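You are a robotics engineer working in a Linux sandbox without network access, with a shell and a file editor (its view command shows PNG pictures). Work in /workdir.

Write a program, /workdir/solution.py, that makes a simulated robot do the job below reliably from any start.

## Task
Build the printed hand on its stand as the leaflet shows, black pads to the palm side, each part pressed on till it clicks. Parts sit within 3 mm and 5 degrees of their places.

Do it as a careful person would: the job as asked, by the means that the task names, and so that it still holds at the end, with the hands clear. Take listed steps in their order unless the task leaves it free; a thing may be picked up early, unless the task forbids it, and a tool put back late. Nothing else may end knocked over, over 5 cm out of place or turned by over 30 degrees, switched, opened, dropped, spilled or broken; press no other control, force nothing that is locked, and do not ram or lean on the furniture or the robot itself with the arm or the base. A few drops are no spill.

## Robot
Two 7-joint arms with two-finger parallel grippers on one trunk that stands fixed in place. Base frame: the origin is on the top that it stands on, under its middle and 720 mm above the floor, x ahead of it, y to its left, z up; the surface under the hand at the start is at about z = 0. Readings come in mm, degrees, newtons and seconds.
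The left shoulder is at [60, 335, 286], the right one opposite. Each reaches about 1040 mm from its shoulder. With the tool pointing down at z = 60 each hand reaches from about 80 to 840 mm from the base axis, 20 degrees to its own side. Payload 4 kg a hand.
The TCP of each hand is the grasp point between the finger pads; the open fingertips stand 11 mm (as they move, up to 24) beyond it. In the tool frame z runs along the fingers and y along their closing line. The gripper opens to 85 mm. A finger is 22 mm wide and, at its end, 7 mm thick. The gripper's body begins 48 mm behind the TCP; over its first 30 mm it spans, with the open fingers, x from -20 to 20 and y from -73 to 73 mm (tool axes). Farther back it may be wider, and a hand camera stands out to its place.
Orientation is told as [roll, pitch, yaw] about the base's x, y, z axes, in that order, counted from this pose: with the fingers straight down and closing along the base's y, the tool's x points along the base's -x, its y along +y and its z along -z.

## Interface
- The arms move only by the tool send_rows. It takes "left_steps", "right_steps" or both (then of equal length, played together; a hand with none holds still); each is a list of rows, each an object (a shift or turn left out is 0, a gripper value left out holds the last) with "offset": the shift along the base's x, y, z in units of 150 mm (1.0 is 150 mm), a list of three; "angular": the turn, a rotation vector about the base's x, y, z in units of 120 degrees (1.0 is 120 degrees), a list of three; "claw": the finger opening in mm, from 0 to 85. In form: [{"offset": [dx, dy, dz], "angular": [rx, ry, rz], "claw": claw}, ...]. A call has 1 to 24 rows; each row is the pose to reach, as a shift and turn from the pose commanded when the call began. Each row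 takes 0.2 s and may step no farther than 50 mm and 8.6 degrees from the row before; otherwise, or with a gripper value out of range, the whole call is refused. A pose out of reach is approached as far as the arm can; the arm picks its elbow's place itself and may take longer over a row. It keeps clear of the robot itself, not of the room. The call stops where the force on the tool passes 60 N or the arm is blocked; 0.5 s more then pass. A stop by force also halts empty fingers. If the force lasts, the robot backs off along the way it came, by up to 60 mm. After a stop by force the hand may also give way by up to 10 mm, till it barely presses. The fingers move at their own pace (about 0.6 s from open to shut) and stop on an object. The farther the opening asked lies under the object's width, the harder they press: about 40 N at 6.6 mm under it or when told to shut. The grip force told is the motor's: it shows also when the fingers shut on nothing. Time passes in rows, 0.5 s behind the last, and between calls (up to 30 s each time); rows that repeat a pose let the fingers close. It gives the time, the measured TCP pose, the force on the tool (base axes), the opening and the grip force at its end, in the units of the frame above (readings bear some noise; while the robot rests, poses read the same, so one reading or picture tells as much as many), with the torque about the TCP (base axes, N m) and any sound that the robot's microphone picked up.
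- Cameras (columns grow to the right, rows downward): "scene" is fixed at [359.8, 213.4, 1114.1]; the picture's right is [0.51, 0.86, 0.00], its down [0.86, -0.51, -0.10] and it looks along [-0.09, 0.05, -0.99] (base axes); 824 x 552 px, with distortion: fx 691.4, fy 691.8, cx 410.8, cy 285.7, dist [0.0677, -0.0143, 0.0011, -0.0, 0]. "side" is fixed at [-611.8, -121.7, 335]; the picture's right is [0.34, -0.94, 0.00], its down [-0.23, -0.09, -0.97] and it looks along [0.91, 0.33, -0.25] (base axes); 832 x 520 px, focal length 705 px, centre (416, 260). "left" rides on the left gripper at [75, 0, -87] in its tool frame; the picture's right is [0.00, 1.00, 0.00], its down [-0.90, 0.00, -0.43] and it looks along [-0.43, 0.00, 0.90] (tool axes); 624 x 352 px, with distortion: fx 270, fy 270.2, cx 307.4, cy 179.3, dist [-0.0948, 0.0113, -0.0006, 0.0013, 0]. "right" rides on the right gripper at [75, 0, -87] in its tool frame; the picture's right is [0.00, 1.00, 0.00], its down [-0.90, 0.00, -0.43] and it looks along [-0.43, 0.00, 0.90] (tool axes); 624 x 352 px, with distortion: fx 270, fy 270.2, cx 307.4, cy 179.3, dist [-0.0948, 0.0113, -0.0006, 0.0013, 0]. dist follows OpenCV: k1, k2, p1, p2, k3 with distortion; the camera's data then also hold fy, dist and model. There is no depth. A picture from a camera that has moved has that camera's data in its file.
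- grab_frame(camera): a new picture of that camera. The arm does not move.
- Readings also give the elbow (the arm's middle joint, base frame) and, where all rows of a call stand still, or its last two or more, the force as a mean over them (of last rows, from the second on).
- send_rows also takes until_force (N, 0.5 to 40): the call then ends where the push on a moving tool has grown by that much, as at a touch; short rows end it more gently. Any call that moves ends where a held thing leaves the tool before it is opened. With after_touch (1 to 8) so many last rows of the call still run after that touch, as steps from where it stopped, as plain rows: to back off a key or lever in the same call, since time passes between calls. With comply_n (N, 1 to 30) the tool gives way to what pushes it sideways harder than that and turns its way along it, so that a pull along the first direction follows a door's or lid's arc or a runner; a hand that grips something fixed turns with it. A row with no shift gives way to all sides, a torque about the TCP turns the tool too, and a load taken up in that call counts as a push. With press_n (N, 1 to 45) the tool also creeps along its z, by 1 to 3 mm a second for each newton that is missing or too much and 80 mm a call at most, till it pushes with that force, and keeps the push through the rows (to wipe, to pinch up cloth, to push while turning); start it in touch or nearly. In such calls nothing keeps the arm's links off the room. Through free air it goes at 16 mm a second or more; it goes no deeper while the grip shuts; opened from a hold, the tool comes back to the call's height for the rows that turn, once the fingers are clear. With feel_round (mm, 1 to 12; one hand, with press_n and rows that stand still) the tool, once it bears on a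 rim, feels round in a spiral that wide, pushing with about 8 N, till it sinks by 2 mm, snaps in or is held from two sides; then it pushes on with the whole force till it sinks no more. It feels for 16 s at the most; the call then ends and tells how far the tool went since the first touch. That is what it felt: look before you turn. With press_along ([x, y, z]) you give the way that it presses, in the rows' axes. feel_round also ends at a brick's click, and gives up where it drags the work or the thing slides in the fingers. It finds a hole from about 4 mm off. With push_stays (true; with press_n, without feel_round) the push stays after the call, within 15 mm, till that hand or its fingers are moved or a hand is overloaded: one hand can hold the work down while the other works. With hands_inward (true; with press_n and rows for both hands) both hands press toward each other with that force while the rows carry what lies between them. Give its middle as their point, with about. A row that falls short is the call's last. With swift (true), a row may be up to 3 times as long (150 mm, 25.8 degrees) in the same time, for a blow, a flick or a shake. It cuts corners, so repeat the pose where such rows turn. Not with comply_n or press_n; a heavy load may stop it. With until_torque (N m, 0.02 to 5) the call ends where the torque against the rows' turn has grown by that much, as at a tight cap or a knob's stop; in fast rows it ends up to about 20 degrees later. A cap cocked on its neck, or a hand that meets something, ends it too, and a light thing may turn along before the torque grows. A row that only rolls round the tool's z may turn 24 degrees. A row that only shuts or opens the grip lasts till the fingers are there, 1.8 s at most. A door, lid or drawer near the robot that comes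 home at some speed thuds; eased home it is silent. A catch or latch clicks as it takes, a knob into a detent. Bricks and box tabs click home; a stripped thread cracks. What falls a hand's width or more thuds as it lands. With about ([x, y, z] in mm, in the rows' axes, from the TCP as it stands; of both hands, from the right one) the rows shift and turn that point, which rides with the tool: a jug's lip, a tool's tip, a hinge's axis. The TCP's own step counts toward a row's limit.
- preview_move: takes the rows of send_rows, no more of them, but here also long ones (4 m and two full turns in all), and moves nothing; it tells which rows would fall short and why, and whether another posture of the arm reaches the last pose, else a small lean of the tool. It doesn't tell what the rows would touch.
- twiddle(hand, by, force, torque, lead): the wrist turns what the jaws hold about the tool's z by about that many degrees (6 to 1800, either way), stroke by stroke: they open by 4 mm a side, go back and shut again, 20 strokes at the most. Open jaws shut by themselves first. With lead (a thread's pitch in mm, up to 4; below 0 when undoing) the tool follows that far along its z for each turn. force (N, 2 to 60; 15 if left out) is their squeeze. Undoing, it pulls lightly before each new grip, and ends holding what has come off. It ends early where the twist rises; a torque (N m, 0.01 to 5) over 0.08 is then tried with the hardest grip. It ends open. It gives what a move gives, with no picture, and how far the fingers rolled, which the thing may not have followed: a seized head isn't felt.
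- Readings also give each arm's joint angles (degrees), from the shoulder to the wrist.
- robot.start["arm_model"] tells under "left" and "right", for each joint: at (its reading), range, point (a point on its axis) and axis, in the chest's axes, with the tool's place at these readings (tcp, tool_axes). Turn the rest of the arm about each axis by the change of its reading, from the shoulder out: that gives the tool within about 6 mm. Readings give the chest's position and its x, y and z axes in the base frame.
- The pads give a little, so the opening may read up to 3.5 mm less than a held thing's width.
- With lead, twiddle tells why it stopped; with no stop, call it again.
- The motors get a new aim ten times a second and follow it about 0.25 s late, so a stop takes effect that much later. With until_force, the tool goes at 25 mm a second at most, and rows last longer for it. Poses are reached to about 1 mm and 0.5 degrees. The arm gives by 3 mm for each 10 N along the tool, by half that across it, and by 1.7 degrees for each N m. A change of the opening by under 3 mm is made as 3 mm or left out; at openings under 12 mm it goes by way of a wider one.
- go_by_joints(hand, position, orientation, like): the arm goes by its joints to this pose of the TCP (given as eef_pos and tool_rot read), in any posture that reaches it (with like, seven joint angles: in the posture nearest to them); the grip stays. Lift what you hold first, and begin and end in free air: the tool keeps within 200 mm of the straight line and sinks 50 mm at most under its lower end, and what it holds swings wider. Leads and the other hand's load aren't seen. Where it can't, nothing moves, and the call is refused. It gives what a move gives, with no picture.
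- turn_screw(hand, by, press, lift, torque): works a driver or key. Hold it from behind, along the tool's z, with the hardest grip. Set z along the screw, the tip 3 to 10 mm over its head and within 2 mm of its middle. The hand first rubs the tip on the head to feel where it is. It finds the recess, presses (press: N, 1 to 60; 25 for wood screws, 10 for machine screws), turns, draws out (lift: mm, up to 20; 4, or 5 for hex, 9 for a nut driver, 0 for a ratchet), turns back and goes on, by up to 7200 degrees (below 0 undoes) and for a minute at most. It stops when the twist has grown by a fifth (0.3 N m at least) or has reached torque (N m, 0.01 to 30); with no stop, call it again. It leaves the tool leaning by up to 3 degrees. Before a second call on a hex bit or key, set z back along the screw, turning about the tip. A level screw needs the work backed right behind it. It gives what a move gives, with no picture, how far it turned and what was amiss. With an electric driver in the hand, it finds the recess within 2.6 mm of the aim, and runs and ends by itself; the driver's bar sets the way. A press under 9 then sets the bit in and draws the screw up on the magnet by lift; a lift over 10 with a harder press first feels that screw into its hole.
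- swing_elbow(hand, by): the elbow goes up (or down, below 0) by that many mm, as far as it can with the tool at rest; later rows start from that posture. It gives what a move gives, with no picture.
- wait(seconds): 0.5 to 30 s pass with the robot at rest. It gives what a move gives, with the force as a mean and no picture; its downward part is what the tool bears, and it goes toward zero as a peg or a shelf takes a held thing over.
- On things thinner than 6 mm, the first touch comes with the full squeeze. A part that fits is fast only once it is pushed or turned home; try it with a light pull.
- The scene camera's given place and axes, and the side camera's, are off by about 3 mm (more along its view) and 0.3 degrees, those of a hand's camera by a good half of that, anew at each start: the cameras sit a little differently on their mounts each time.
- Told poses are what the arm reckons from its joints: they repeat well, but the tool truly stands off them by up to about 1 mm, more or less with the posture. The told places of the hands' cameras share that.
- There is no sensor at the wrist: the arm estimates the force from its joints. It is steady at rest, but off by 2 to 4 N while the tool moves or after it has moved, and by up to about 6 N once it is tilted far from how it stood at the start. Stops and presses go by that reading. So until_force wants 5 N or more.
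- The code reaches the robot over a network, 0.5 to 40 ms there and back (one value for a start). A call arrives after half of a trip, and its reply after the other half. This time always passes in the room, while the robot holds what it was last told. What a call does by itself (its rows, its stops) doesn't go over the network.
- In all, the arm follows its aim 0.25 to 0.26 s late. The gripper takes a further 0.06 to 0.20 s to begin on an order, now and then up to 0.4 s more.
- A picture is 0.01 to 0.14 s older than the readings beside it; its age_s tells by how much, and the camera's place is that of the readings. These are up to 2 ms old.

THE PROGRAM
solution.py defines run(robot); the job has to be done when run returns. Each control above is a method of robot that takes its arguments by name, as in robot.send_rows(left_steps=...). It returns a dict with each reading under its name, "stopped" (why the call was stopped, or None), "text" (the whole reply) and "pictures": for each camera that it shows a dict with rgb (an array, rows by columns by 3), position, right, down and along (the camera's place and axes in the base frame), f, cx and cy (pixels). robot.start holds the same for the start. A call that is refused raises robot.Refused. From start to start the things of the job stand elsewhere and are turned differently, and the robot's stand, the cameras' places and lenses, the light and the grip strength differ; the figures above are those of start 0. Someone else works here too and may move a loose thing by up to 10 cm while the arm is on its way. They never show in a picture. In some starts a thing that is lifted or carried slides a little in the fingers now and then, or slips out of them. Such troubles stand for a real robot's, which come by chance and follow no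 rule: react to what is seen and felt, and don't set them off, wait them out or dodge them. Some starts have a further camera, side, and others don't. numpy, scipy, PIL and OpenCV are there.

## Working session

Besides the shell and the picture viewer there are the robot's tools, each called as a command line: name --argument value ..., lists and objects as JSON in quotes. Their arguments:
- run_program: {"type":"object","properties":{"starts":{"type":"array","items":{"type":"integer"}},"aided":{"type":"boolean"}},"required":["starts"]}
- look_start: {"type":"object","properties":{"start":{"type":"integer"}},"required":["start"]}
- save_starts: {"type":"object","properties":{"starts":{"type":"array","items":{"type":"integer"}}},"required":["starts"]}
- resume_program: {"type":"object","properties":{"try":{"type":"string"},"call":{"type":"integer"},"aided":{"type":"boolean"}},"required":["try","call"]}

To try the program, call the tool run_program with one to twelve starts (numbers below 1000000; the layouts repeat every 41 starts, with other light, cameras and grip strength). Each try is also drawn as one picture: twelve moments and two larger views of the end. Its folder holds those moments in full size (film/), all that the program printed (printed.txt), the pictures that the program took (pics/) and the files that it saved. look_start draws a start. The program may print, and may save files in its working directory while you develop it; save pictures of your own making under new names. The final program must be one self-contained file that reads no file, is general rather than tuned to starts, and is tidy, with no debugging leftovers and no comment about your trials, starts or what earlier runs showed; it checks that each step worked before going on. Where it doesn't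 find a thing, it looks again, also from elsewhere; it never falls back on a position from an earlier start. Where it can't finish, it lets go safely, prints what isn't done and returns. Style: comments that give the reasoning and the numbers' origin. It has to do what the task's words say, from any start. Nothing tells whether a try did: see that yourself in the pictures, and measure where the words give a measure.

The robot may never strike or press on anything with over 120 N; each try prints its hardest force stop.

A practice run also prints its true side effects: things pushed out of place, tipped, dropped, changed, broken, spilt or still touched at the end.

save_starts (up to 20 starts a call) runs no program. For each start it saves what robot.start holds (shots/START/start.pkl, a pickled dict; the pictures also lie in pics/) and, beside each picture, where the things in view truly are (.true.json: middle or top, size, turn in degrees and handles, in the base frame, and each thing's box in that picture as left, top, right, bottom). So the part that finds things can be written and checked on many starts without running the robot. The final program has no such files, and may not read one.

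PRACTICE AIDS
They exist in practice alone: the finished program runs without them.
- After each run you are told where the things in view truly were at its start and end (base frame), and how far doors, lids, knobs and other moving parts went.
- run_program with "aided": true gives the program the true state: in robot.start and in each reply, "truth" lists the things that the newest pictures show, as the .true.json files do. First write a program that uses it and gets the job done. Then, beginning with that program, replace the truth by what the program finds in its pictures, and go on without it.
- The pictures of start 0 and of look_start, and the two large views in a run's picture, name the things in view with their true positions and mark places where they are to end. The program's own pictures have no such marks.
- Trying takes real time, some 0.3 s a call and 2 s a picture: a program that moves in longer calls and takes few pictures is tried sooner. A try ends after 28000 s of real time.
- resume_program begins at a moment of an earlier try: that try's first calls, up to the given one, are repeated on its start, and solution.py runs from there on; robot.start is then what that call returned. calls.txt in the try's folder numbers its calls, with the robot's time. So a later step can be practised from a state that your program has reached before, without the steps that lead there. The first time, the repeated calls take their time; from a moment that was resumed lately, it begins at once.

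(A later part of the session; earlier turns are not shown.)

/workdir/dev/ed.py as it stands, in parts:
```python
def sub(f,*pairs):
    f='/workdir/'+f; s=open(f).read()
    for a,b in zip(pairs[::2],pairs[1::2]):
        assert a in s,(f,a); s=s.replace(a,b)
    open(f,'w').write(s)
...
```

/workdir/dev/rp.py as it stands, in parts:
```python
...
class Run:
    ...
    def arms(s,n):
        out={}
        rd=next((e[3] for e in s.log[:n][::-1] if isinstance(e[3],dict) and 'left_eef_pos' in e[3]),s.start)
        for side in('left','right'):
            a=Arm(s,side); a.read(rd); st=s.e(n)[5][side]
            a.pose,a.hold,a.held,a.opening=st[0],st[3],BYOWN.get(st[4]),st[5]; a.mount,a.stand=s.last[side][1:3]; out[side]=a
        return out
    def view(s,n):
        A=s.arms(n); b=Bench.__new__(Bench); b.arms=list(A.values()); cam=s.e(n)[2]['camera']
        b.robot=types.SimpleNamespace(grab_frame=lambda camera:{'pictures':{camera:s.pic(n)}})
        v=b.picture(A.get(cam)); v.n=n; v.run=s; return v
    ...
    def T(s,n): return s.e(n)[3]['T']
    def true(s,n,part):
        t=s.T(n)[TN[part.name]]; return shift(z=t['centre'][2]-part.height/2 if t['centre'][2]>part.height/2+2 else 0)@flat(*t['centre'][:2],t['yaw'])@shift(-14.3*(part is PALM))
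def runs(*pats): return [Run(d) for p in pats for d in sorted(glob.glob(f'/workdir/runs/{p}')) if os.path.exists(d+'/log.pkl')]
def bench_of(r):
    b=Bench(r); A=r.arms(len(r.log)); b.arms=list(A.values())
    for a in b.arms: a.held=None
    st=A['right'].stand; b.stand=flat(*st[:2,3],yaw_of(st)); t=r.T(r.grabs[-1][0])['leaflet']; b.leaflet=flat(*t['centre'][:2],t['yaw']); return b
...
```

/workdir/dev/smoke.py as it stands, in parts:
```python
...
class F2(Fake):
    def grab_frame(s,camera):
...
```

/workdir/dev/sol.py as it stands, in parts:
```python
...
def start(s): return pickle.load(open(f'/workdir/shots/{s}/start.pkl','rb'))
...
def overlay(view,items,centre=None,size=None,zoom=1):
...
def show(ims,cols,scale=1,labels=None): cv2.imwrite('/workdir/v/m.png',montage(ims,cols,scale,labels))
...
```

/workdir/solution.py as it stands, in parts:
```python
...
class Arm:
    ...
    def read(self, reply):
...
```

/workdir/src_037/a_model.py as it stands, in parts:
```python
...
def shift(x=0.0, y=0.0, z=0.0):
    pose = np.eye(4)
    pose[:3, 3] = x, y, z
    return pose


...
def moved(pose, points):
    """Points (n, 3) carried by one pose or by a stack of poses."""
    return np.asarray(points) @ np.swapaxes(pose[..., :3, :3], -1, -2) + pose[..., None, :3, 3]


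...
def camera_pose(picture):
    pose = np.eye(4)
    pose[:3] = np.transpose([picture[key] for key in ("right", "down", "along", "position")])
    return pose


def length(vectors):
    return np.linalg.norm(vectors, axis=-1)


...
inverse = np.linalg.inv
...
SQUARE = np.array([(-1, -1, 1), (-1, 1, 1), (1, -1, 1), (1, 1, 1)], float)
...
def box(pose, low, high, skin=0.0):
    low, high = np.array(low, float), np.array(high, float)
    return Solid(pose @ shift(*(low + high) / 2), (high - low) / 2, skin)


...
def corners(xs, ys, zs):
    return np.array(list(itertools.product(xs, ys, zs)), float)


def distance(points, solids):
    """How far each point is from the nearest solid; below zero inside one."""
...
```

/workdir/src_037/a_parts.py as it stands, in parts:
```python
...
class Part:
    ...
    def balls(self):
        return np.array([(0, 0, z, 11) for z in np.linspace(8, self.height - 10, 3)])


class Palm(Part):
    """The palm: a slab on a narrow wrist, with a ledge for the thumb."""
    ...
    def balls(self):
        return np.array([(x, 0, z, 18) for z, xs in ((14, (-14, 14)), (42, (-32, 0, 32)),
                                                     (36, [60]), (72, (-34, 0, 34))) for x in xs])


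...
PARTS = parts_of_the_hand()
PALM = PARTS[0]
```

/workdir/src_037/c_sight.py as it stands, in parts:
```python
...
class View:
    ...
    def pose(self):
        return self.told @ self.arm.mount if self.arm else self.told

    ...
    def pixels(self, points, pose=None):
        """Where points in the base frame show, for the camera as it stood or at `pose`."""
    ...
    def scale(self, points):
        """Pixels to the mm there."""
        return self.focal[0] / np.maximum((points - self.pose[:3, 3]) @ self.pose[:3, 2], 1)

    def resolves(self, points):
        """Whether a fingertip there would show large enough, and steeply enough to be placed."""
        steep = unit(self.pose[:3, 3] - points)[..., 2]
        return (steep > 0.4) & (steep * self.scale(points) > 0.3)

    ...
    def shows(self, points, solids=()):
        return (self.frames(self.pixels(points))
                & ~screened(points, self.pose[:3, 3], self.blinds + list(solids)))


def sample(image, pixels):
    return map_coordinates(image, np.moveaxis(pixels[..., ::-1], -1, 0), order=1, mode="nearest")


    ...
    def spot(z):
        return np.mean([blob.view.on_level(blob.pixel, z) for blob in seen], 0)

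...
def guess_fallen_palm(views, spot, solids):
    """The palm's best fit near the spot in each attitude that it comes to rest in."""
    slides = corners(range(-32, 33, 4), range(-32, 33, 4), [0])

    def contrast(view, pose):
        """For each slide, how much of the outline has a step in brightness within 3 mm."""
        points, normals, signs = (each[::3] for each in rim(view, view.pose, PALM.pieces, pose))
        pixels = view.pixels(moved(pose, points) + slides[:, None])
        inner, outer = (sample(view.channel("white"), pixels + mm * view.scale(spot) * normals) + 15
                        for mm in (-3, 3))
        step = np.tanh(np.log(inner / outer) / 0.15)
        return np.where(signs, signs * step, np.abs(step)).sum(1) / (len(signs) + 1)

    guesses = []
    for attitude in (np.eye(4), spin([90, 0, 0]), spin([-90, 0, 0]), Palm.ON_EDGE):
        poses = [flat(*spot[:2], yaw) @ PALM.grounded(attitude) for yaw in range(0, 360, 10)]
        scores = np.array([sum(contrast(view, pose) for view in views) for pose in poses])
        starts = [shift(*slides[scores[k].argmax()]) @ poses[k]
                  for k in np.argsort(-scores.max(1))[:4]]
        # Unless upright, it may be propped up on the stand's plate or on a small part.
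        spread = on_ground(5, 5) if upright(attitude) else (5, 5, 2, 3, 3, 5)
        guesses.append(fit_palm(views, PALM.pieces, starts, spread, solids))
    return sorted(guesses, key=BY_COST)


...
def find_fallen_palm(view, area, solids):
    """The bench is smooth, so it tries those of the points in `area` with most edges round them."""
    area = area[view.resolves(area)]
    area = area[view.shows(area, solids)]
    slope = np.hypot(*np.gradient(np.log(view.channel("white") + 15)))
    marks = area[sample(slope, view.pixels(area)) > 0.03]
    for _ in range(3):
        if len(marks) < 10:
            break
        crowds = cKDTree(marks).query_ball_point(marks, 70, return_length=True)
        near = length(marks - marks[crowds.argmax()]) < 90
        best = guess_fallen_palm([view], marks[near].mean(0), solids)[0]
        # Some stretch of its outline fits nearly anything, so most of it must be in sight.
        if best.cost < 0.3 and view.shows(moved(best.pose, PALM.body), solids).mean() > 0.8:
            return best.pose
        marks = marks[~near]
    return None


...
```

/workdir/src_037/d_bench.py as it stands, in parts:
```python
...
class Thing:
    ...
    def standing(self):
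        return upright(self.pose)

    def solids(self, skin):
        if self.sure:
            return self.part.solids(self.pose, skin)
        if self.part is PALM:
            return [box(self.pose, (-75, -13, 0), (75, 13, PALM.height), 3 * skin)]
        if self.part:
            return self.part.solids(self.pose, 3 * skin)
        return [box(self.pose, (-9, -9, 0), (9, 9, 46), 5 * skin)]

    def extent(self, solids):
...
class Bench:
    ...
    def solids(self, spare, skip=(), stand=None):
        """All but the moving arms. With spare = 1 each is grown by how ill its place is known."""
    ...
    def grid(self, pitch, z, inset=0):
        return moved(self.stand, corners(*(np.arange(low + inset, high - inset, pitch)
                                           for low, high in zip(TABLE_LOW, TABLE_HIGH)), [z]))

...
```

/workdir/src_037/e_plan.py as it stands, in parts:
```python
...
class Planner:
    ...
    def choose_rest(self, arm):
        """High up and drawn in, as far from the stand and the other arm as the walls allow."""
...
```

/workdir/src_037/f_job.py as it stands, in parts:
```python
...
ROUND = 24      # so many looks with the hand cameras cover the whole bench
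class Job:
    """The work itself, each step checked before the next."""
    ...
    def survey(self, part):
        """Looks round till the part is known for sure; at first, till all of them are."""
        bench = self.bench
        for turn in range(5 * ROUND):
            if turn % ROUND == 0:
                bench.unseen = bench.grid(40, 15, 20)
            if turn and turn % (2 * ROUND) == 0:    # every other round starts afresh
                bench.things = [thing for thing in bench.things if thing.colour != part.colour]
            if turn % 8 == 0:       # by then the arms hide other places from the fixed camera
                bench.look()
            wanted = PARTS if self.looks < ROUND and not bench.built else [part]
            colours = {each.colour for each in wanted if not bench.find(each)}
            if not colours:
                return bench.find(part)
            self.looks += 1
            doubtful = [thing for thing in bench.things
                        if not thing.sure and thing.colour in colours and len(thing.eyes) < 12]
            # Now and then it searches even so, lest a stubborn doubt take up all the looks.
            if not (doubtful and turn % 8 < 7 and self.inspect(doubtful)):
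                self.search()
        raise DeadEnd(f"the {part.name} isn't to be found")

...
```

```bash
cd /workdir/dev && export OMP_NUM_THREADS=1 OPENBLAS_NUM_THREADS=1 && cat > t_p10.py <<'E'
from rp import *
ims=[];labs=[]
for r in runs('037*45112','037*45120','037*45105'):
    b=bench_of(r); n0=max(int(l[1:].split()[0]) for l in open(r.dir+'/out.txt') if 'DROPPED' in l)
    t=r.T(r.grabs[-1][0])['white palm']; c=np.array(t['centre']); L=[]
    for e in r.grabs:
        if e[0]>n0:
            cam=camera_pose(e[3]['cam']); p=moved(inverse(cam),[c])[0]
            if e[2]['camera']!='scene' and p[2]>0 and abs(p[0]/p[2])<.95 and abs(p[1]/p[2])<.5: L.append((length(p),e[0]))
    print(r.name,n0,t,len(L),sorted(L)[:8])
    for d,n in sorted(L)[:4]:
        v=r.view(n); ims.append(overlay(v,[],c,260,1.4)); labs.append(f'{r.name} {n} {d:.0f}')
show(ims,4,1,labs)
E
python t_p10.py | cut -c1-260
```

```text
037_45112 194 {'name': 'white palm', 'centre': [116.0, 78.0, 13.0], 'size': [122.0, 26.0, 94.0], 'yaw': -135.0, 'tilt': 90, 'foot_top_z': [0.0, 26.0]} 15 [(np.float64(292.8036397714925), 274), (np.float64(412.91088133892197), 301), (np.float64(418.471637433848
037_45120 80 {'name': 'white palm', 'centre': [526.0, -7.0, 15.0], 'size': [122.0, 26.0, 94.0], 'yaw': -157.0, 'tilt': 88, 'foot_top_z': [0.0, 30.0]} 13 [(np.float64(242.85485816762207), 85), (np.float64(278.1455754562945), 133), (np.float64(316.74056926505665
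037_45105 78 {'name': 'white palm', 'centre': [523.0, 7.0, 13.0], 'size': [122.0, 26.0, 94.0], 'yaw': -15.0, 'tilt': 90, 'foot_top_z': [0.0, 26.0]} 60 [(np.float64(167.9733891758221), 144), (np.float64(170.63899282714837), 104), (np.float64(183.79701111676988)
```

View /workdir/v/m.png

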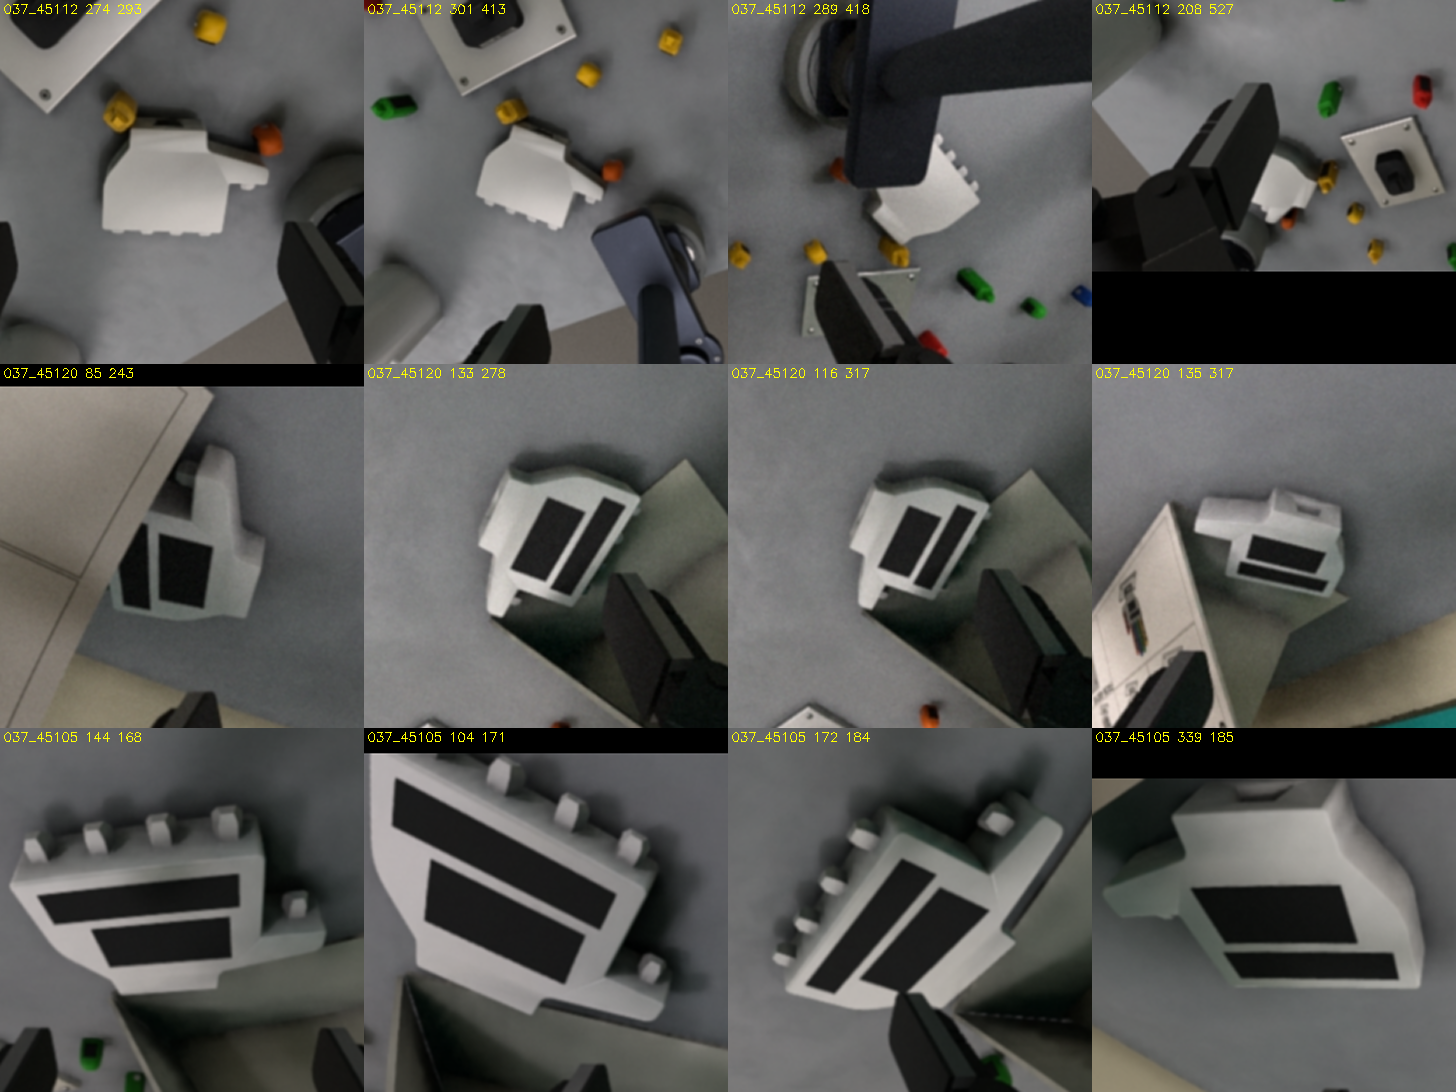

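```bash
cd /workdir/dev && export OMP_NUM_THREADS=1 OPENBLAS_NUM_THREADS=1 && sed -n 1,94p ../src/c_sight.py | grep -n -A8 -E "def (resolves|shows|scale)"; cat > t_p11.py <<'E'
from rp import *
import sol
g0=sol.guess_fallen_palm
def g1(views,spot,solids):
    G=g0(views,spot,solids); print('      spot',spot.round(),'cost %.2f'%G[0].cost,'at',moved(G[0].pose,[(14.3,0,47)])[0].round(),'shown %.2f'%views[0].shows(moved(G[0].pose,PALM.body),solids).mean()); return G
sol.guess_fallen_palm=g1
for name,ns in(('037*45112',(274,301)),('037*45120',(85,133,116,135))):
    r=runs(name)[0]; b=bench_of(r); S=b.solids(0); c=np.array(r.T(r.grabs[-1][0])['white palm']['centre'])
    sc=[e[0] for e in r.grabs if e[2]['camera']=='scene' and e[0]>ns[0]-5][:2]
    for n in list(ns)+sc:
        v=r.view(n); print(r.name,n,r.e(n)[2]['camera'],c,'resolves',v.resolves(c),'shows',v.shows([c],S))
        p=sol.find_fallen_palm(v,b.grid(4,13),S); print('   ->',p is not None); g1([v],c,S)
E
python t_p11.py; grep -E "w2" ../runs/037_start45120/out.txt | tail -n +6 | cut -c1-100 | head -20;  grep -E "w2" ../runs/037_start45112/out.txt | tail -12 | cut -c1-100
```

```text
60:    def scale(self, points):
61-        """Pixels to the mm there."""
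62-        return self.focal[0] / np.maximum((points - self.pose[:3, 3]) @ self.pose[:3, 2], 1)
63-
64:    def resolves(self, points):
65-        """Whether a fingertip there would show large enough, and steeply enough to be placed."""
66-        steep = unit(self.pose[:3, 3] - points)[..., 2]
67-        return (steep > 0.4) & (steep * self.scale(points) > 0.3)
68-
69-    def frames(self, pixels, border=3):
70-        return ((pixels > border) & (pixels < self.size - 1 - border)).all(-1)
71-
72:    def shows(self, points, solids=()):
73-        return (self.frames(self.pixels(points))
74-                & ~screened(points, self.pose[:3, 3], self.blinds + list(solids)))
75-
76-
77-def sample(image, pixels):
78-    return map_coordinates(image, np.moveaxis(pixels[..., ::-1], -1, 0), order=1, mode="nearest")
79-
80-
037_45112 274 left [116.  78.  13.] resolves True shows [ True]
      spot [155.  42.  13.] cost 0.51 at [186.  43.  11.] shown 1.00
      spot [296. 311.  13.] cost 0.61 at [247. 293.  15.] shown 0.70
      spot [290. 125.  13.] cost 0.51 at [270. 110.  11.] shown 0.83
   -> False
      spot [116.  78.  13.] cost 0.22 at [116.  78.  13.] shown 1.00
037_45112 301 left [116.  78.  13.] resolves True shows [ True]
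      spot [157.  36.  13.] cost 0.42 at [128.  49.  57.] shown 1.00
      spot [ 83. 288.  13.] cost 0.29 at [ 51. 331.  14.] shown 0.33
      spot [295. 305.  13.] cost 0.46 at [306. 318.  58.] shown 0.43
   -> False
      spot [116.  78.  13.] cost 0.27 at [115.  89.   7.] shown 1.00
037_45112 285 scene [116.  78.  13.] resolves True shows [ True]
      spot [157.  35.  13.] cost 0.38 at [148.  23.  57.] shown 1.00
      spot [280. 123.  13.] cost 0.27 at [254.  93.  56.] shown 0.73
      spot [ 296. -185.   13.] cost 0.50 at [ 296. -209.   59.] shown 1.00
   -> False
      spot [116.  78.  13.] cost 0.22 at [115.  74.   8.] shown 0.80
037_45112 294 scene [116.  78.  13.] resolves True shows [ True]
      spot [163.  34.  13.] cost 0.43 at [181.  27.  55.] shown 1.00
      spot [283. 124.  13.] cost 0.27 at [254.  92.  56.] shown 0.73
      spot [ 296. -187.   13.] cost 0.52 at [ 296. -206.   61.] shown 1.00
   -> False
      spot [116.  78.  13.] cost 0.08 at [116.  74.   4.] shown 0.80
037_45120 85 left [526.  -7.  15.] resolves True shows [ True]
      spot [544.   3.  13.] cost 0.04 at [527.  -9.  15.] shown 0.93
   -> True
      spot [526.  -7.  15.] cost 0.04 at [527.  -9.  15.] shown 0.93
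037_45120 133 right [526.  -7.  15.] resolves True shows [ True]
      spot [552.   5.  13.] cost 0.06 at [526.  -5.  17.] shown 0.93
   -> True
      spot [526.  -7.  15.] cost 0.06 at [526.  -5.  17.] shown 0.93
037_45120 116 right [526.  -7.  15.] resolves True shows [ True]
      spot [551.   5.  13.] cost 0.07 at [526.  -5.  17.] shown 0.93
   -> True
      spot [526.  -7.  15.] cost 0.07 at [526.  -5.  17.] shown 0.93
037_45120 135 right [526.  -7.  15.] resolves True shows [ True]
      spot [533.   7.  13.] cost 0.05 at [526.  -7.  14.] shown 0.93
   -> True
      spot [526.  -7.  15.] cost 0.05 at [526.  -7.  14.] shown 0.93
037_45120 82 scene [526.  -7.  15.] resolves True shows [ True]
      spot [531.  -5.  13.] cost 0.07 at [532.  -9.  14.] shown 0.70
      spot [ 253. -183.   13.] cost 0.26 at [ 262. -192.   56.] shown 0.73
      spot [ 427. -290.   13.] cost 0.45 at [ 463. -273.   47.] shown 0.37
   -> False
      spot [526.  -7.  15.] cost 0.07 at [531. -10.  15.] shown 0.70
037_45120 103 scene [526.  -7.  15.] resolves True shows [ True]
      spot [535.  -1.  13.] cost 0.07 at [531. -10.  14.] shown 0.93
   -> True
      spot [526.  -7.  15.] cost 0.07 at [531. -10.  16.] shown 0.93
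[44 142] inspect True right w2?489,159 r3?302,184 o7?395,-192 y6?157,-120 g6?203,-360 g5?93,-6 b?426
[46 151] inspect True right w2?489,159 o7?395,-192 y6?157,-120 g6?203,-360 g5?93,-6 b?426,-578 r?162
[49 158] inspect True right w2?489,159 o7?395,-192 y6?157,-120 g6?203,-360 g5?93,-6 b6?425,-575 r4?1
[52 165] inspect True right w2?489,159 o7?395,-192 y6?157,-120 g6?203,-360 g5?93,-6 sure 10+0
[54 176] search None 186 w2?489,159 o7?395,-192 y6?157,-120 g5?93,-6 sure 11+0
[59 194] inspect True left w2?489,159 o7?395,-192 y?495,500 sure 13+0
[61 198] inspect True left w2?485,161 o7?395,-192 y?495,500 r?312,171 sure 13+0
[63 208] inspect True left w2?485,161 o7?395,-192 y?495,500 sure 13+0
[68 219]     short green link err[-0.5  0.8  0. ] yaw2 tilt0/0 4
[68 219]     long blue link err[-3.2  0.6  0. ] yaw2 tilt0/0 6
[75 235] lift True palm left lean0/0 wid26 open42.0 cost10 w26.0
[85 252] search None 279 y?495,500 w2?521,40 sure 14+0
[85 252] inspect False left y?495,500 w2?521,40 sure 14+0
[87 264] search None 244 y?495,500 w2?521,40 sure 14+0
[87 264] inspect False left y?495,500 w2?521,40 sure 14+0
[91 275] search None 211 y?495,500 w2?521,40 sure 14+0
[91 275] inspect False right y?495,500 w2?521,40 sure 14+0
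[93 279] search None 180 y?495,500 w2?521,40 sure 14+0
[93 279] inspect False right y?495,500 w2?521,40 sure 14+0
[95 282] search None 177 y?495,500 w2?521,40 sure 14+0
[150 395] set_down y?511,693 w2?43,154 sure 14+0
[155 407] inspect True left y?511,693 w2?40,154 r?315,142 sure 14+0
[158 414]     short orange link err[-1.5  0.2 -0.5] yaw2 tilt0/0 3
[168 442] lift True palm right lean40/26 wid26 open42.0 cost26 w25.9
[171 452] measure_hold err[ 1.2  0.4 -0.3] yaw0 tilt0/0 0.12 change [ 1.8 -6.3 -0.4] w25.9
[176 459] set_down y?511,693 r?315,142 w2?78,175 sure 14+0
[181 470]     short orange link err[-1.5  0.2 -0.5] yaw2 tilt0/0 4
[188 485] lift True palm right lean15/15 wid26 open42.0 cost19 w25.9
[232 698] search None 242 o7?99,8 y?515,697 w2?-72,-142 sure 14+0
[238 733] inspect True right o7?99,8 y?515,697 w2?-7,-216 sure 14+0
[240 738] inspect True right o7?99,8 y?515,697 w2?-7,-216 sure 14+0
[242 750] inspect True right o7?99,8 y?515,697 w2?-73,-205 sure 14+0
```

```bash
cd /workdir/dev && export OMP_NUM_THREADS=1 OPENBLAS_NUM_THREADS=1 && cat > t_p12.py <<'E'
from rp import *
def things(r,n):
    S=[]
    for p in PARTS[1:]:
        t=r.T(n).get(TN[p.name])
        if t: S+=p.solids(r.true(n,p),0) if t['tilt']<20 else [box(shift(*t['centre']),(-10,-10,-9),(10,10,9),3)]
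    return S
def one(a):
    name,k=a; r=runs(name)[0]; b=bench_of(r); L=[l for l in open(r.dir+'/out.txt') if l[0]=='[']; N=lambda l:int(l[1:].split()[0])
    D=[N(l) for l in L if 'DROPPED' in l]
    if k>=len(D): return ''
    n0=D[k]; n1=min([N(l) for l in L if ('recheck' in l or 'where it was' in l) and N(l)>n0]+[9999]); o=[]
    c=np.array(r.T(max(e[0] for e in r.grabs if e[0]<n1))['white palm']['centre']); sc=0
    for e in r.grabs:
        if n0<e[0]<n1 and len(o)<5:
            v=r.view(e[0]); S=b.solids(0)+things(r,e[0])
            if v.resolves(c) and v.shows(c+SQUARE*(30,30,13),b.solids(0)).all() and (v.exact or sc<2):
                sc+=not v.exact; p=find_fallen_palm(v,b.grid(4,13),S)
                o.append(e[2]['camera'][0]+('-' if p is None else '%d'%length(moved(p,[(14.3,0,47)])[0]-c)))
    return f'{r.name} {c} '+' '.join(o)
from multiprocessing import Pool
A=[(os.path.basename(d),k) for d in sorted(glob.glob('/workdir/runs/037*')) for k in(0,1)]
for l in Pool(2).imap(one,A):
    if l: print(l,flush=True)
E
time python t_p12.py > /tmp/a.txt; python - <<'E'
from ed import *
sub('src/c_sight.py',"""    marks = area[sample(slope, view.pixels(area)) > 0.03]
""","""    marks = area[sample(slope, view.pixels(area)) > 0.03]
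    marks = marks[distance(marks, solids) > 15]     # nearer ones are known things' rims and shadows
""")
sub('src/d_bench.py',"""        if self.part is PALM:
            top = corners((-47, 0, 47), (-13, 13), [Palm.TOP])
            return moved(self.pose, top if self.standing() else PALM.balls()[:, :3])
        height = self.part.height if self.part else 42
        points = moved(self.pose, corners((-9, 9), (-9, 9), (2, 18, height)))
""","""        if self.part is PALM and self.standing():
            return moved(self.pose, corners((-47, 0, 47), (-13, 13), [Palm.TOP]))
        link = corners((-9, 9), (-9, 9), (2, 18, self.part.height if self.part else 42))
        points = moved(self.pose, PALM.balls()[:, :3] if self.part is PALM else link)
""")
E
python t_p12.py > /tmp/b.txt; paste /tmp/a.txt <(cut -d']' -f2 /tmp/b.txt) | column -t -s$'\t'
```

```text
real	1m28.350s
user	2m37.682s
sys	0m9.816s
bash: column: command not found
```

```bash
cd /workdir; cmp solution.py dev/solution_034.py && echo "solution = 034"; diff -r src_037 src; ls -la /tmp/a.txt /tmp/b.txt; cut -d']' -f2 /tmp/b.txt | paste -d'|' /tmp/a.txt -
```

```text
solution = 034
diff -r src_037/c_sight.py src/c_sight.py
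415a416
>     marks = marks[distance(marks, solids) > 15]     # nearer ones are known things' rims and shadows
diff -r src_037/d_bench.py src/d_bench.py
33,37c33,36
<         if self.part is PALM:
<             top = corners((-47, 0, 47), (-13, 13), [Palm.TOP])
<             return moved(self.pose, top if self.standing() else PALM.balls()[:, :3])
<         height = self.part.height if self.part else 42
<         points = moved(self.pose, corners((-9, 9), (-9, 9), (2, 18, height)))
---
>         if self.part is PALM and self.standing():
>             return moved(self.pose, corners((-47, 0, 47), (-13, 13), [Palm.TOP]))
>         link = corners((-9, 9), (-9, 9), (2, 18, self.part.height if self.part else 42))
>         points = moved(self.pose, PALM.balls()[:, :3] if self.part is PALM else link)
-rw-r--r-- 1 agent agent 524 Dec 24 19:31 /tmp/a.txt
-rw-r--r-- 1 agent agent 525 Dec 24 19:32 /tmp/b.txt
037_45103 [288.  55.  13.] s6 r0 l1 s5 l1| s6 r0 l1 s5 l1
037_45103 [ 167. -189.   25.] s23 l- r21 s25 r11| s23 l- r21 s- r11
037_45105 [523.   7.  13.] r1 s3 r1 r1 r0| r1 s3 r1 r1 r0
037_45108 [512. 643.  13.] s7 l2 l0| s7 l2 l0
037_45108 [198.  23.  13.] r- r- r- s- s6| r2 r- r- s7 s8
037_45112 [203. 279.  13.] s4 l0 l3| s3 l0 l3
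037_45112 [116.  78.  13.] s- s- l- l2| s- s- l- l-
037_45114 [289. 391.  13.] l1 l7| l- l3
037_45114 [213. 306.  13.] l5 l9| l5 l1
037_45120 [526.  -7.  15.] | 
037_45133 [ 303. -202.   22.] s4 l1 l9| s13 l- l12
037_45133 [133. -75.  13.] l4 l1| l4 l5
037_45136 [449. 190.  13.] s- l1 l1 l2| s- l1 l1 l2
037_45136 [398. 290.  47.] l- l-| l0 l-
```

```bash
cd /workdir/dev && export OMP_NUM_THREADS=1 OPENBLAS_NUM_THREADS=1 && python - <<'E'
from ed import *
sub('src/c_sight.py',"range(-32, 33, 4), range(-32, 33, 4)","range(-52, 53, 4), range(-52, 53, 4)")
E
time python t_p12.py > /tmp/c.txt; python - <<'E'
from ed import *
sub('src/c_sight.py',"""    marks = marks[distance(marks, solids) > 15]     # nearer ones are known things' rims and shadows
""","")
E
python t_p12.py > /tmp/d.txt; paste -d'|' /tmp/a.txt <(cut -d']' -f2 /tmp/c.txt) <(cut -d']' -f2 /tmp/d.txt)
```

```text
037_45103 [288.  55.  13.] s6 r0 l1 s5 l1| s6 r0 l1 s5 l1| s6 r0 l1 s5 l1
037_45103 [ 167. -189.   25.] s23 l- r21 s25 r11| s23 l- r21 s- r11| s87 l- r21 s25 r11
037_45105 [523.   7.  13.] r1 s3 r1 r1 r0| r1 s3 r1 r1 r0| r1 s3 r1 r1 r0
037_45108 [512. 643.  13.] s7 l2 l0| s43 l2 l0| s43 l2 l0
037_45108 [198.  23.  13.] r- r- r- s- s6| r2 r- r- s7 s8| r2 r- r- s- s6
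037_45112 [203. 279.  13.] s4 l0 l3| s3 l0 l3| s4 l0 l3
037_45112 [116.  78.  13.] s- s- l- l2| s- s- l- l12| s- s- l- l12
037_45114 [289. 391.  13.] l1 l7| l- l3| l1 l7
037_45114 [213. 306.  13.] l5 l9| l5 l1| l5 l4
037_45120 [526.  -7.  15.] | | 
037_45133 [ 303. -202.   22.] s4 l1 l9| s13 l- l12| s4 l1 l9
037_45133 [133. -75.  13.] l4 l1| l4 l5| l4 l1
037_45136 [449. 190.  13.] s- l1 l1 l2| s- l1 l1 l2| s- l1 l1 l2
037_45136 [398. 290.  47.] l- l-| l- l-| l- l-
real	2m18.599s
user	4m12.673s
sys	0m11.856s
```

```bash
cd /workdir/dev && export OMP_NUM_THREADS=1 OPENBLAS_NUM_THREADS=1 && cp ../src_037/c_sight.py ../src/c_sight.py && sed -e '/^from multiprocessing/,$d' t_p12.py > t_p13.py && cat >> t_p13.py <<'E'
import sol
g0=sol.guess_fallen_palm
def g1(views,spot,solids):
    G=g0(views,spot,solids); print('  ',views[0].n,'spot',spot[:2].round(),'cost %.2f'%G[0].cost,'at',moved(G[0].pose,[(14.3,0,47)])[0].round(),'shown %.2f'%views[0].shows(moved(G[0].pose,PALM.body),solids).mean(),'scale %.2f'%views[0].scale(spot)); return G
sol.guess_fallen_palm=g1
for a in(('037*45112',1),('037*45108',1)): print(one(a))
E
python t_p13.py
```

```text
   196 spot [128.  57.] cost 0.09 at [116.  74.   5.] shown 0.80 scale 0.65
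   196 spot [ -8. -77.] cost 0.44 at [-30. -95.  58.] shown 0.87 scale 0.69
   196 spot [ 294. -185.] cost 0.49 at [ 318. -219.   58.] shown 0.90 scale 0.63
   216 spot [181.  44.] cost 0.39 at [139.  52.  47.] shown 0.90 scale 0.64
   216 spot [ -5. -76.] cost 0.40 at [ 27. -51.  12.] shown 0.33 scale 0.69
   216 spot [434. -78.] cost 0.34 at [459. -80.  47.] shown 0.50 scale 0.60
   274 spot [156.  44.] cost 0.52 at [186.  43.  11.] shown 0.83 scale 1.01
   274 spot [ 49. -13.] cost 0.43 at [20.  8.  7.] shown 0.30 scale 0.95
   274 spot [288. 111.] cost 0.44 at [271.  95.  10.] shown 0.73 scale 1.09
   301 spot [122.  46.] cost 0.23 at [117.  80.  11.] shown 0.97 scale 0.72
037_45112 [116.  78.  13.] s- s- l- l2
   202 spot [69.  1.] cost 0.36 at [37. 23. 54.] shown 0.43 scale 0.96
   202 spot [226.  42.] cost 0.47 at [198.  11.  47.] shown 0.47 scale 1.20
   202 spot [199. 191.] cost 0.26 at [200. 241.  47.] shown 0.27 scale 1.47
   206 spot [ 95. 284.] cost 0.30 at [ 67. 334.  15.] shown 0.20 scale 0.75
   206 spot [196.   5.] cost 0.40 at [195.  25.  12.] shown 1.00 scale 1.05
   206 spot [ 37. -29.] cost 0.39 at [ 15. -32.  55.] shown 0.73 scale 0.76
   208 spot [208.   8.] cost 0.31 at [190.  31.  17.] shown 1.00 scale 0.55
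   208 spot [ 109. -353.] cost 0.34 at [  64. -316.   15.] shown 0.23 scale 0.66
   208 spot [543.  -7.] cost 0.40 at [493.  28.  12.] shown 0.57 scale 0.71
   218 spot [147. 328.] cost 0.37 at [143. 334.  47.] shown 0.90 scale 0.56
   218 spot [91. -0.] cost 0.39 at [ 80. -11.  47.] shown 0.67 scale 0.57
   218 spot [245. 236.] cost 0.29 at [218. 218.  13.] shown 0.67 scale 0.58
   230 spot [234. 249.] cost 0.25 at [204. 249.  47.] shown 0.77 scale 0.57
   230 spot [93.  2.] cost 0.38 at [110.  -6.  58.] shown 0.97 scale 0.57
   230 spot [231.  24.] cost 0.19 at [204.  21.  13.] shown 1.00 scale 0.58
037_45108 [198.  23.  13.] r- r- r- s- s6
```

```bash
cd /workdir/dev && python - <<'E'
from ed import *
sub('src/f_job.py',"""            if turn % 8 == 0:       # by then the arms hide other places from the fixed camera
""","""            # As the arms move, they hide other places from the fixed camera. It can overlook the
            # pale palm, though, so in every other round the hand cameras cover the bench alone.
            if turn % 8 == 0 and turn % (2 * ROUND) < ROUND:
""")
sub('src/c_sight.py',"solids).mean() > 0.8:","solids).mean() >= 0.8:")
E
cat res.py; cat build.py; grep -h DROPPED ../runs/037_start451{12,20}/out.txt | cut -c1-60; sed -n '190,197p' ../runs/037_start45112/calls.txt | cut -c1-110;  sed -n '77,83p' ../runs/037_start45120/calls.txt | cut -c1-110
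```

```text
# ---- resume hook (practice only)
_KEEP={'arm_model': {'left': {'at': [35.02, 29.69, -9.02, 57.45, 4.38, 93.11, 137.43], 'range': [[-175.0, 175.0], [-126.0, 126.0], [-175.0, 175.0], [2.0, 145.0], [-175.0, 175.0], [-117.0, 117.0], [-175.0, 175.0]], 'point': [[60.0, 330.0, -128.3], [63.1, 334.4, 0.0], [152.1, 279.8, 182.8], [233.1, 215.4, 366.1], [381.9, 69.8, 378.0], [459.6, -2.0, 383.9], [459.4, -2.4, 216.4]], 'axis': [[0.0, 0.0, -1.0], [0.5739, 0.8189, 0.0], [0.4056, -0.2842, 0.8687], [0.6783, 0.7307, -0.0776], [0.7347, -0.6762, 0.0551], [0.6772, 0.7358, -0.0013], [-0.0003, -0.0016, -1.0]], 'slides': [False, False, False, False, False, False, False], 'tcp': [459.4, -2.6, 74.4], 'tool_axes': [[-1.0, 0.001, 0.0003], [0.001, 1.0, -0.0016], [-0.0003, -0.0016, -1.0]]}, 'right': {'at': [-1.74, 31.57, 40.17, 78.24, -20.3, 77.46, -137.87], 'range': [[-175.0, 175.0], [-126.0, 126.0], [-175.0, 175.0], [2.0, 145.0], [-175.0, 175.0], [-117.0, 117.0], [-175.0, 175.0]], 'point': [[60.0, -330.0, -128.3], [59.8, -335.4, 0.0], [169.7, -345.1, 179.3], [283.5, -343.7, 356.4], [438.1, -475.2, 308.8], [515.0, -544.3, 285.7], [515.1, -544.0, 118.2]], 'axis': [[0.0, 0.0, 1.0], [0.0304, 0.9995, 0.0], [-0.5233, 0.0159, -0.852], [0.5725, 0.7471, -0.3377], [-0.7246, 0.6538, 0.218], [0.6701, 0.7423, 0.0009], [0.0001, -0.0013, 1.0]], 'slides': [False, False, False, False, False, False, False], 'tcp': [515.1, -543.8, -23.8], 'tool_axes': [[-1.0, -0.001, 0.0001], [-0.001, 1.0, 0.0013], [-0.0001, 0.0013, -1.0]]}}, 'chest position': [0.1, -0.0, 285.9], 'chest axes': [[1.0, 0.0, 0.0], [0.0, 1.0, 0.0], [0.0, 0.0, 1.0]]}
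_CAL=[[[[0.9999984328639194, 0.0005233943807402372, -0.0016912504331268044, -0.10678522169126525], [-0.0005188574464327911, 0.9999962690449311, 0.0026819178153324164, -0.3818451248515252], [0.0016926478238615686, -0.0026810360945212397, 0.9999949734817692, -2.388540328697022], [0.0, 0.0, 0.0, 1.0]], [[0.7037731076464486, 0.7104248116117992, 0.0, 294.1179532457378], [-0.7104248116117992, 0.7037731076464486, 0.0, -271.3033907826914], [0.0, 0.0, 1.0, -0.02291101678532992], [0.0, 0.0, 0.0, 1.0]]], [[[0.9999994608132042, -0.0003821602077262229, 0.000965570751645629, -0.3955135567383383], [0.0003795874765785702, 0.9999963815090345, 0.0026632465498607396, 0.9410933128754423], [-0.0009665850445913014, -0.0026628785953082936, 0.9999959873874186, -2.504119294117172], [0.0, 0.0, 0.0, 1.0]], [[0.7043745631648393, 0.709828482639533, 0.0, 294.75701230470986], [-0.709828482639533, 0.7043745631648393, 0.0, -271.49958963274867], [0.0, 0.0, 1.0, -0.15287626492440384], [0.0, 0.0, 0.0, 1.0]]]]
_LEAF=[[0.8090169943749475, 0.5877852522924731, 0.0, 481.0], [-0.5877852522924731, 0.8090169943749475, 0.0, -40.0], [0.0, 0.0, 1.0, 0.0], [0.0, 0.0, 0.0, 1.0]]
_N=12
def _bearings(j):
    b=j.bench; b.leaflet=np.array(_LEAF); b.built=PARTS[:_N]
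    for a,(m,s) in zip(b.arms,_CAL): a.mount,a.stand=np.array(m),np.array(s); b.stand=a.stand
    for a in b.arms: j.plan.choose_rest(a)
    j.busy=max(b.arms,key=lambda a:length((a.pose-j.plan.rests[a][0])[:3,3]))
Job.get_bearings=_bearings
_run2=run
def run(robot):
    robot.start.update(_KEEP); robot.start['pictures']={c:robot.grab_frame(camera=c)['pictures'][c] for c in('left','right')}
    _run2(robot)
import sys,glob,os
os.chdir('/workdir')
def text(): return '\n\n'.join(open(f).read().rstrip('\n')+'\n' for f in sorted(glob.glob('src/*.py')))
if __name__=='__main__':
    t=text()
    for extra in sys.argv[1:]: t+='\n\n'+open(f'dev/{extra}.py').read()
    open('solution.py','w').write(t); compile(t,'solution.py','exec'); print(t.count('\n'),'lines')
[74 212] DROPPED [324.3 373.1 169.9] {'name': 'white palm', 
[194 490] DROPPED [244.7  70.2 163.4] {'name': 'white palm',
[80 238] DROPPED [470.3  87.  184.8] {'name': 'white palm', 
190 487.8 s go_by_joints
191 488.7 s send_rows
192 489.8 s send_rows
193 489.9 s grab_frame
194 489.9 s grab_frame
195 490.6 s send_rows
196 490.7 s grab_frame
197 503.7 s go_by_joints
77 237.3 s send_rows
78 238.4 s send_rows
79 238.5 s grab_frame
80 238.5 s grab_frame
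81 239.3 s send_rows
82 239.3 s grab_frame
83 250.7 s go_by_joints
```

```bash
cd /workdir/dev && export OMP_NUM_THREADS=1 OPENBLAS_NUM_THREADS=1 && cat > mkres2.py <<'E'
from rp import *
C=[]
for name,n in(('037*45112',194),('037*45120',80)):
    r=runs(name)[0]; b=bench_of(r)
    C.append(({k:(np.array(r.start[k]).tolist() if k!='arm_model' else r.start[k]) for k in('arm_model','chest position','chest axes')},[(a.mount.tolist(),a.stand.tolist()) for a in b.arms],b.leaflet.tolist(),r.arms(n)['left'].pose[:3,3].tolist()))
open('res2.py','w').write('''# ---- resume hook (practice only)
_C=%r
def _bearings(j):
    b=j.bench; b.leaflet=np.array(_ME[2]); b.handled=True
    for a,(m,s) in zip(b.arms,_ME[1]): a.mount,a.stand=np.array(m),np.array(s); b.stand=a.stand
    for a in b.arms: j.plan.choose_rest(a)
    j.busy=max(b.arms,key=lambda a:length((a.pose-j.plan.rests[a][0])[:3,3]))
Job.get_bearings=_bearings
_run2=run
def run(robot):
    global _ME
    _ME=min(_C,key=lambda c:length(np.array(c[3])-robot.start['left_eef_pos']))
    robot.start.update(_ME[0]); robot.start['pictures']={c:robot.grab_frame(camera=c)['pictures'][c] for c in('left','right')}
    _run2(robot)
'''%C)
E
python mkres2.py && cd .. && python dev/build.py hook res2
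```

```text
2122 lines
```

resume_program --try "037_start45112" --call 194 --aided true

```text
start 45112: the program ran to its end; ended at 1377 s after 461 calls; force stops 0; side effects: none; picture: runs/038_start45112/film.png
truly, at the start (base frame, mm): white palm middle [323.0, 492.0, 47.0], turned -22.0 degrees; long yellow link middle [186.0, 71.0, 21.0], turned -176.0 degrees; long green link middle [241.0, 176.0, 25.0], turned 4.0 degrees; long blue link middle [281.0, -197.0, 26.0], turned 71.0 degrees; long orange link middle [222.0, -366.0, 24.0], turned 29.0 degrees; red thumb link middle [335.0, 151.0, 22.0], turned 144.0 degrees; short yellow link middle [184.0, -90.0, 16.0], turned -134.0 degrees; short green link middle [287.0, -137.0, 18.0], turned -142.0 degrees; short blue link middle [327.0, -215.0, 19.0], turned -127.0 degrees; short orange link middle [165.0, -229.0, 18.0], turned 173.0 degrees; red thumb tip middle [395.0, -306.0, 15.0], turned -32.0 degrees; yellow fingertip middle [188.0, -10.0, 12.0], turned -149.0 degrees; green fingertip middle [298.0, 282.0, 13.0], turned -20.0 degrees; blue fingertip middle [290.0, 358.0, 13.0], turned 53.0 degrees; orange fingertip middle [89.0, 28.0, 13.0], turned -142.0 degrees; leaflet middle [536.0, 5.0, 133.0], turned -89.0 degrees
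truly, at the end (base frame, mm): white palm middle [267.0, 36.0, 73.0], turned -90.0 degrees; long yellow link middle [267.0, 85.0, 131.0], turned -90.0 degrees; long green link middle [267.0, 62.0, 135.0], turned -89.0 degrees; long blue link middle [267.0, 38.0, 136.0], turned -91.0 degrees; long orange link middle [267.0, 15.0, 134.0], turned -90.0 degrees; red thumb link middle [267.0, -14.0, 88.0], turned -90.0 degrees; short yellow link middle [267.0, 85.0, 157.0], turned -90.0 degrees; short green link middle [267.0, 62.0, 167.0], turned -90.0 degrees; short blue link middle [267.0, 38.0, 171.0], turned -90.0 degrees; short orange link middle [267.0, 15.0, 166.0], turned -90.0 degrees; red thumb tip middle [267.0, -14.0, 115.0], turned -90.0 degrees; yellow fingertip middle [267.0, 85.0, 174.0], turned -90.0 degrees; green fingertip middle [267.0, 62.0, 188.0], turned -90.0 degrees; blue fingertip middle [267.0, 38.0, 193.0], turned -90.0 degrees; orange fingertip middle [267.0, 15.0, 186.0], turned -90.0 degrees
The hand is built.
built 15 clock 1376.9 real 809 cpu 86
```

resume_program --try "037_start45120" --call 80 --aided true

```text
start 45120: the program ran to its end; ended at 1176 s after 446 calls; force stops 0; side effects: none; picture: runs/039_start45120/film.png
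truly, at the start (base frame, mm): white palm middle [481.0, 150.0, 47.0], turned -110.0 degrees; long yellow link middle [239.0, -435.0, 21.0], turned 72.0 degrees; long green link middle [95.0, -7.0, 25.0], turned -160.0 degrees; long blue link middle [292.0, -291.0, 26.0], turned 99.0 degrees; long orange link middle [338.0, -401.0, 24.0], turned 30.0 degrees; red thumb link middle [300.0, 182.0, 22.0], turned 162.0 degrees; short yellow link middle [160.0, -122.0, 16.0], turned -64.0 degrees; short green link middle [203.0, -361.0, 18.0], turned -57.0 degrees; short blue link middle [424.0, -576.0, 19.0], turned 63.0 degrees; short orange link middle [182.0, -224.0, 18.0], turned 64.0 degrees; red thumb tip middle [167.0, -534.0, 15.0], turned -127.0 degrees; yellow fingertip middle [340.0, -242.0, 12.0], turned -49.0 degrees; green fingertip middle [392.0, -311.0, 13.0], turned -70.0 degrees; blue fingertip middle [270.0, 88.0, 13.0], turned 171.0 degrees; orange fingertip middle [394.0, -193.0, 13.0], turned 118.0 degrees; leaflet middle [543.0, -241.0, 133.0], turned -89.0 degrees
truly, at the end (base frame, mm): white palm middle [267.0, -164.0, 73.0], turned -90.0 degrees; long yellow link middle [267.0, -115.0, 131.0], turned -90.0 degrees; long green link middle [267.0, -138.0, 135.0], turned -90.0 degrees; long blue link middle [267.0, -162.0, 136.0], turned -90.0 degrees; long orange link middle [267.0, -185.0, 134.0], turned -90.0 degrees; red thumb link middle [267.0, -214.0, 88.0], turned -90.0 degrees; short yellow link middle [267.0, -115.0, 157.0], turned -90.0 degrees; short green link middle [267.0, -138.0, 167.0], turned -90.0 degrees; short blue link middle [267.0, -162.0, 171.0], turned -90.0 degrees; short orange link middle [267.0, -185.0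, 166.0], turned -91.0 degrees; red thumb tip middle [267.0, -214.0, 115.0], turned -90.0 degrees; yellow fingertip middle [267.0, -115.0, 174.0], turned -91.0 degrees; green fingertip middle [267.0, -138.0, 188.0], turned -90.0 degrees; blue fingertip middle [267.0, -162.0, 193.0], turned -90.0 degrees; orange fingertip middle [267.0, -185.0, 186.0], turned -90.0 degrees
The hand is built.
built 15 clock 1176.0 real 1227 cpu 160
```

```bash
cd /workdir && export OMP_NUM_THREADS=1 OPENBLAS_NUM_THREADS=1 && python dev/build.py && awk 'length>100{print FILENAME": "FNR}' solution.py; python -m pyflakes solution.py 2>&1 | head; grep -n -i -E "truth|aided|open\(|pickle|\.save|imwrite|TODO|debug|trial|start [0-9]|layout|sleep" solution.py; grep -n "print(" solution.py; python - <<'E'
import ast,re
s=open('solution.py').read(); t=ast.parse(s)
names=[n.name for n in ast.walk(t) if isinstance(n,(ast.FunctionDef,ast.ClassDef))]+[x.id for n in t.body if isinstance(n,ast.Assign) for tg in n.targets for x in ast.walk(tg) if isinstance(x,ast.Name)]+[a.asname or a.name for n in t.body if isinstance(n,(ast.Import,ast.ImportFrom)) for a in n.names]
print('unused:',[n for n in set(names) if len(re.findall(r'\b'+n+r'\b',s))<2])
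E
cd dev; timeout 540 python fake.py | awk '{print $3}' | sort | uniq -c
```

```text
2027 lines
python3.13: No module named pyflakes
2011:                print(f"Setback: {setback}.")
2025:            print(f"Stopped: {trouble}.")
2027:    print("Not pressed on: " + ", ".join(left) + "." if left else "The hand is built.")
unused: []multiprocessing.pool.RemoteTraceback: 
"""
Traceback (most recent call last):
  File "/workdir/dev/fake.py", line 59, in go
    try: j.work()
         ~~~~~~^^
  File "/workdir/src/f_job.py", line 361, in work
    raise DeadEnd(f"the {part.name} isn't on after {TRIES} tries")
sol.DeadEnd: the thumb link isn't on after 20 tries
"""

The above exception was the direct cause of the following exception:

Traceback (most recent call last):
  File "/workdir/dev/fake.py", line 64, in <module>
    for l in Pool(2).imap(go,[int(a) for a in sys.argv[1:]] or range(41)): print(l,flush=True)
             ~~~~~~~~~~~~^^^^^^^^^^^^^^^^^^^^^^^^^^^^^^^^^^^^^^^^^^^^^^^^
sol.DeadEnd: the thumb link isn't on after 20 tries
```

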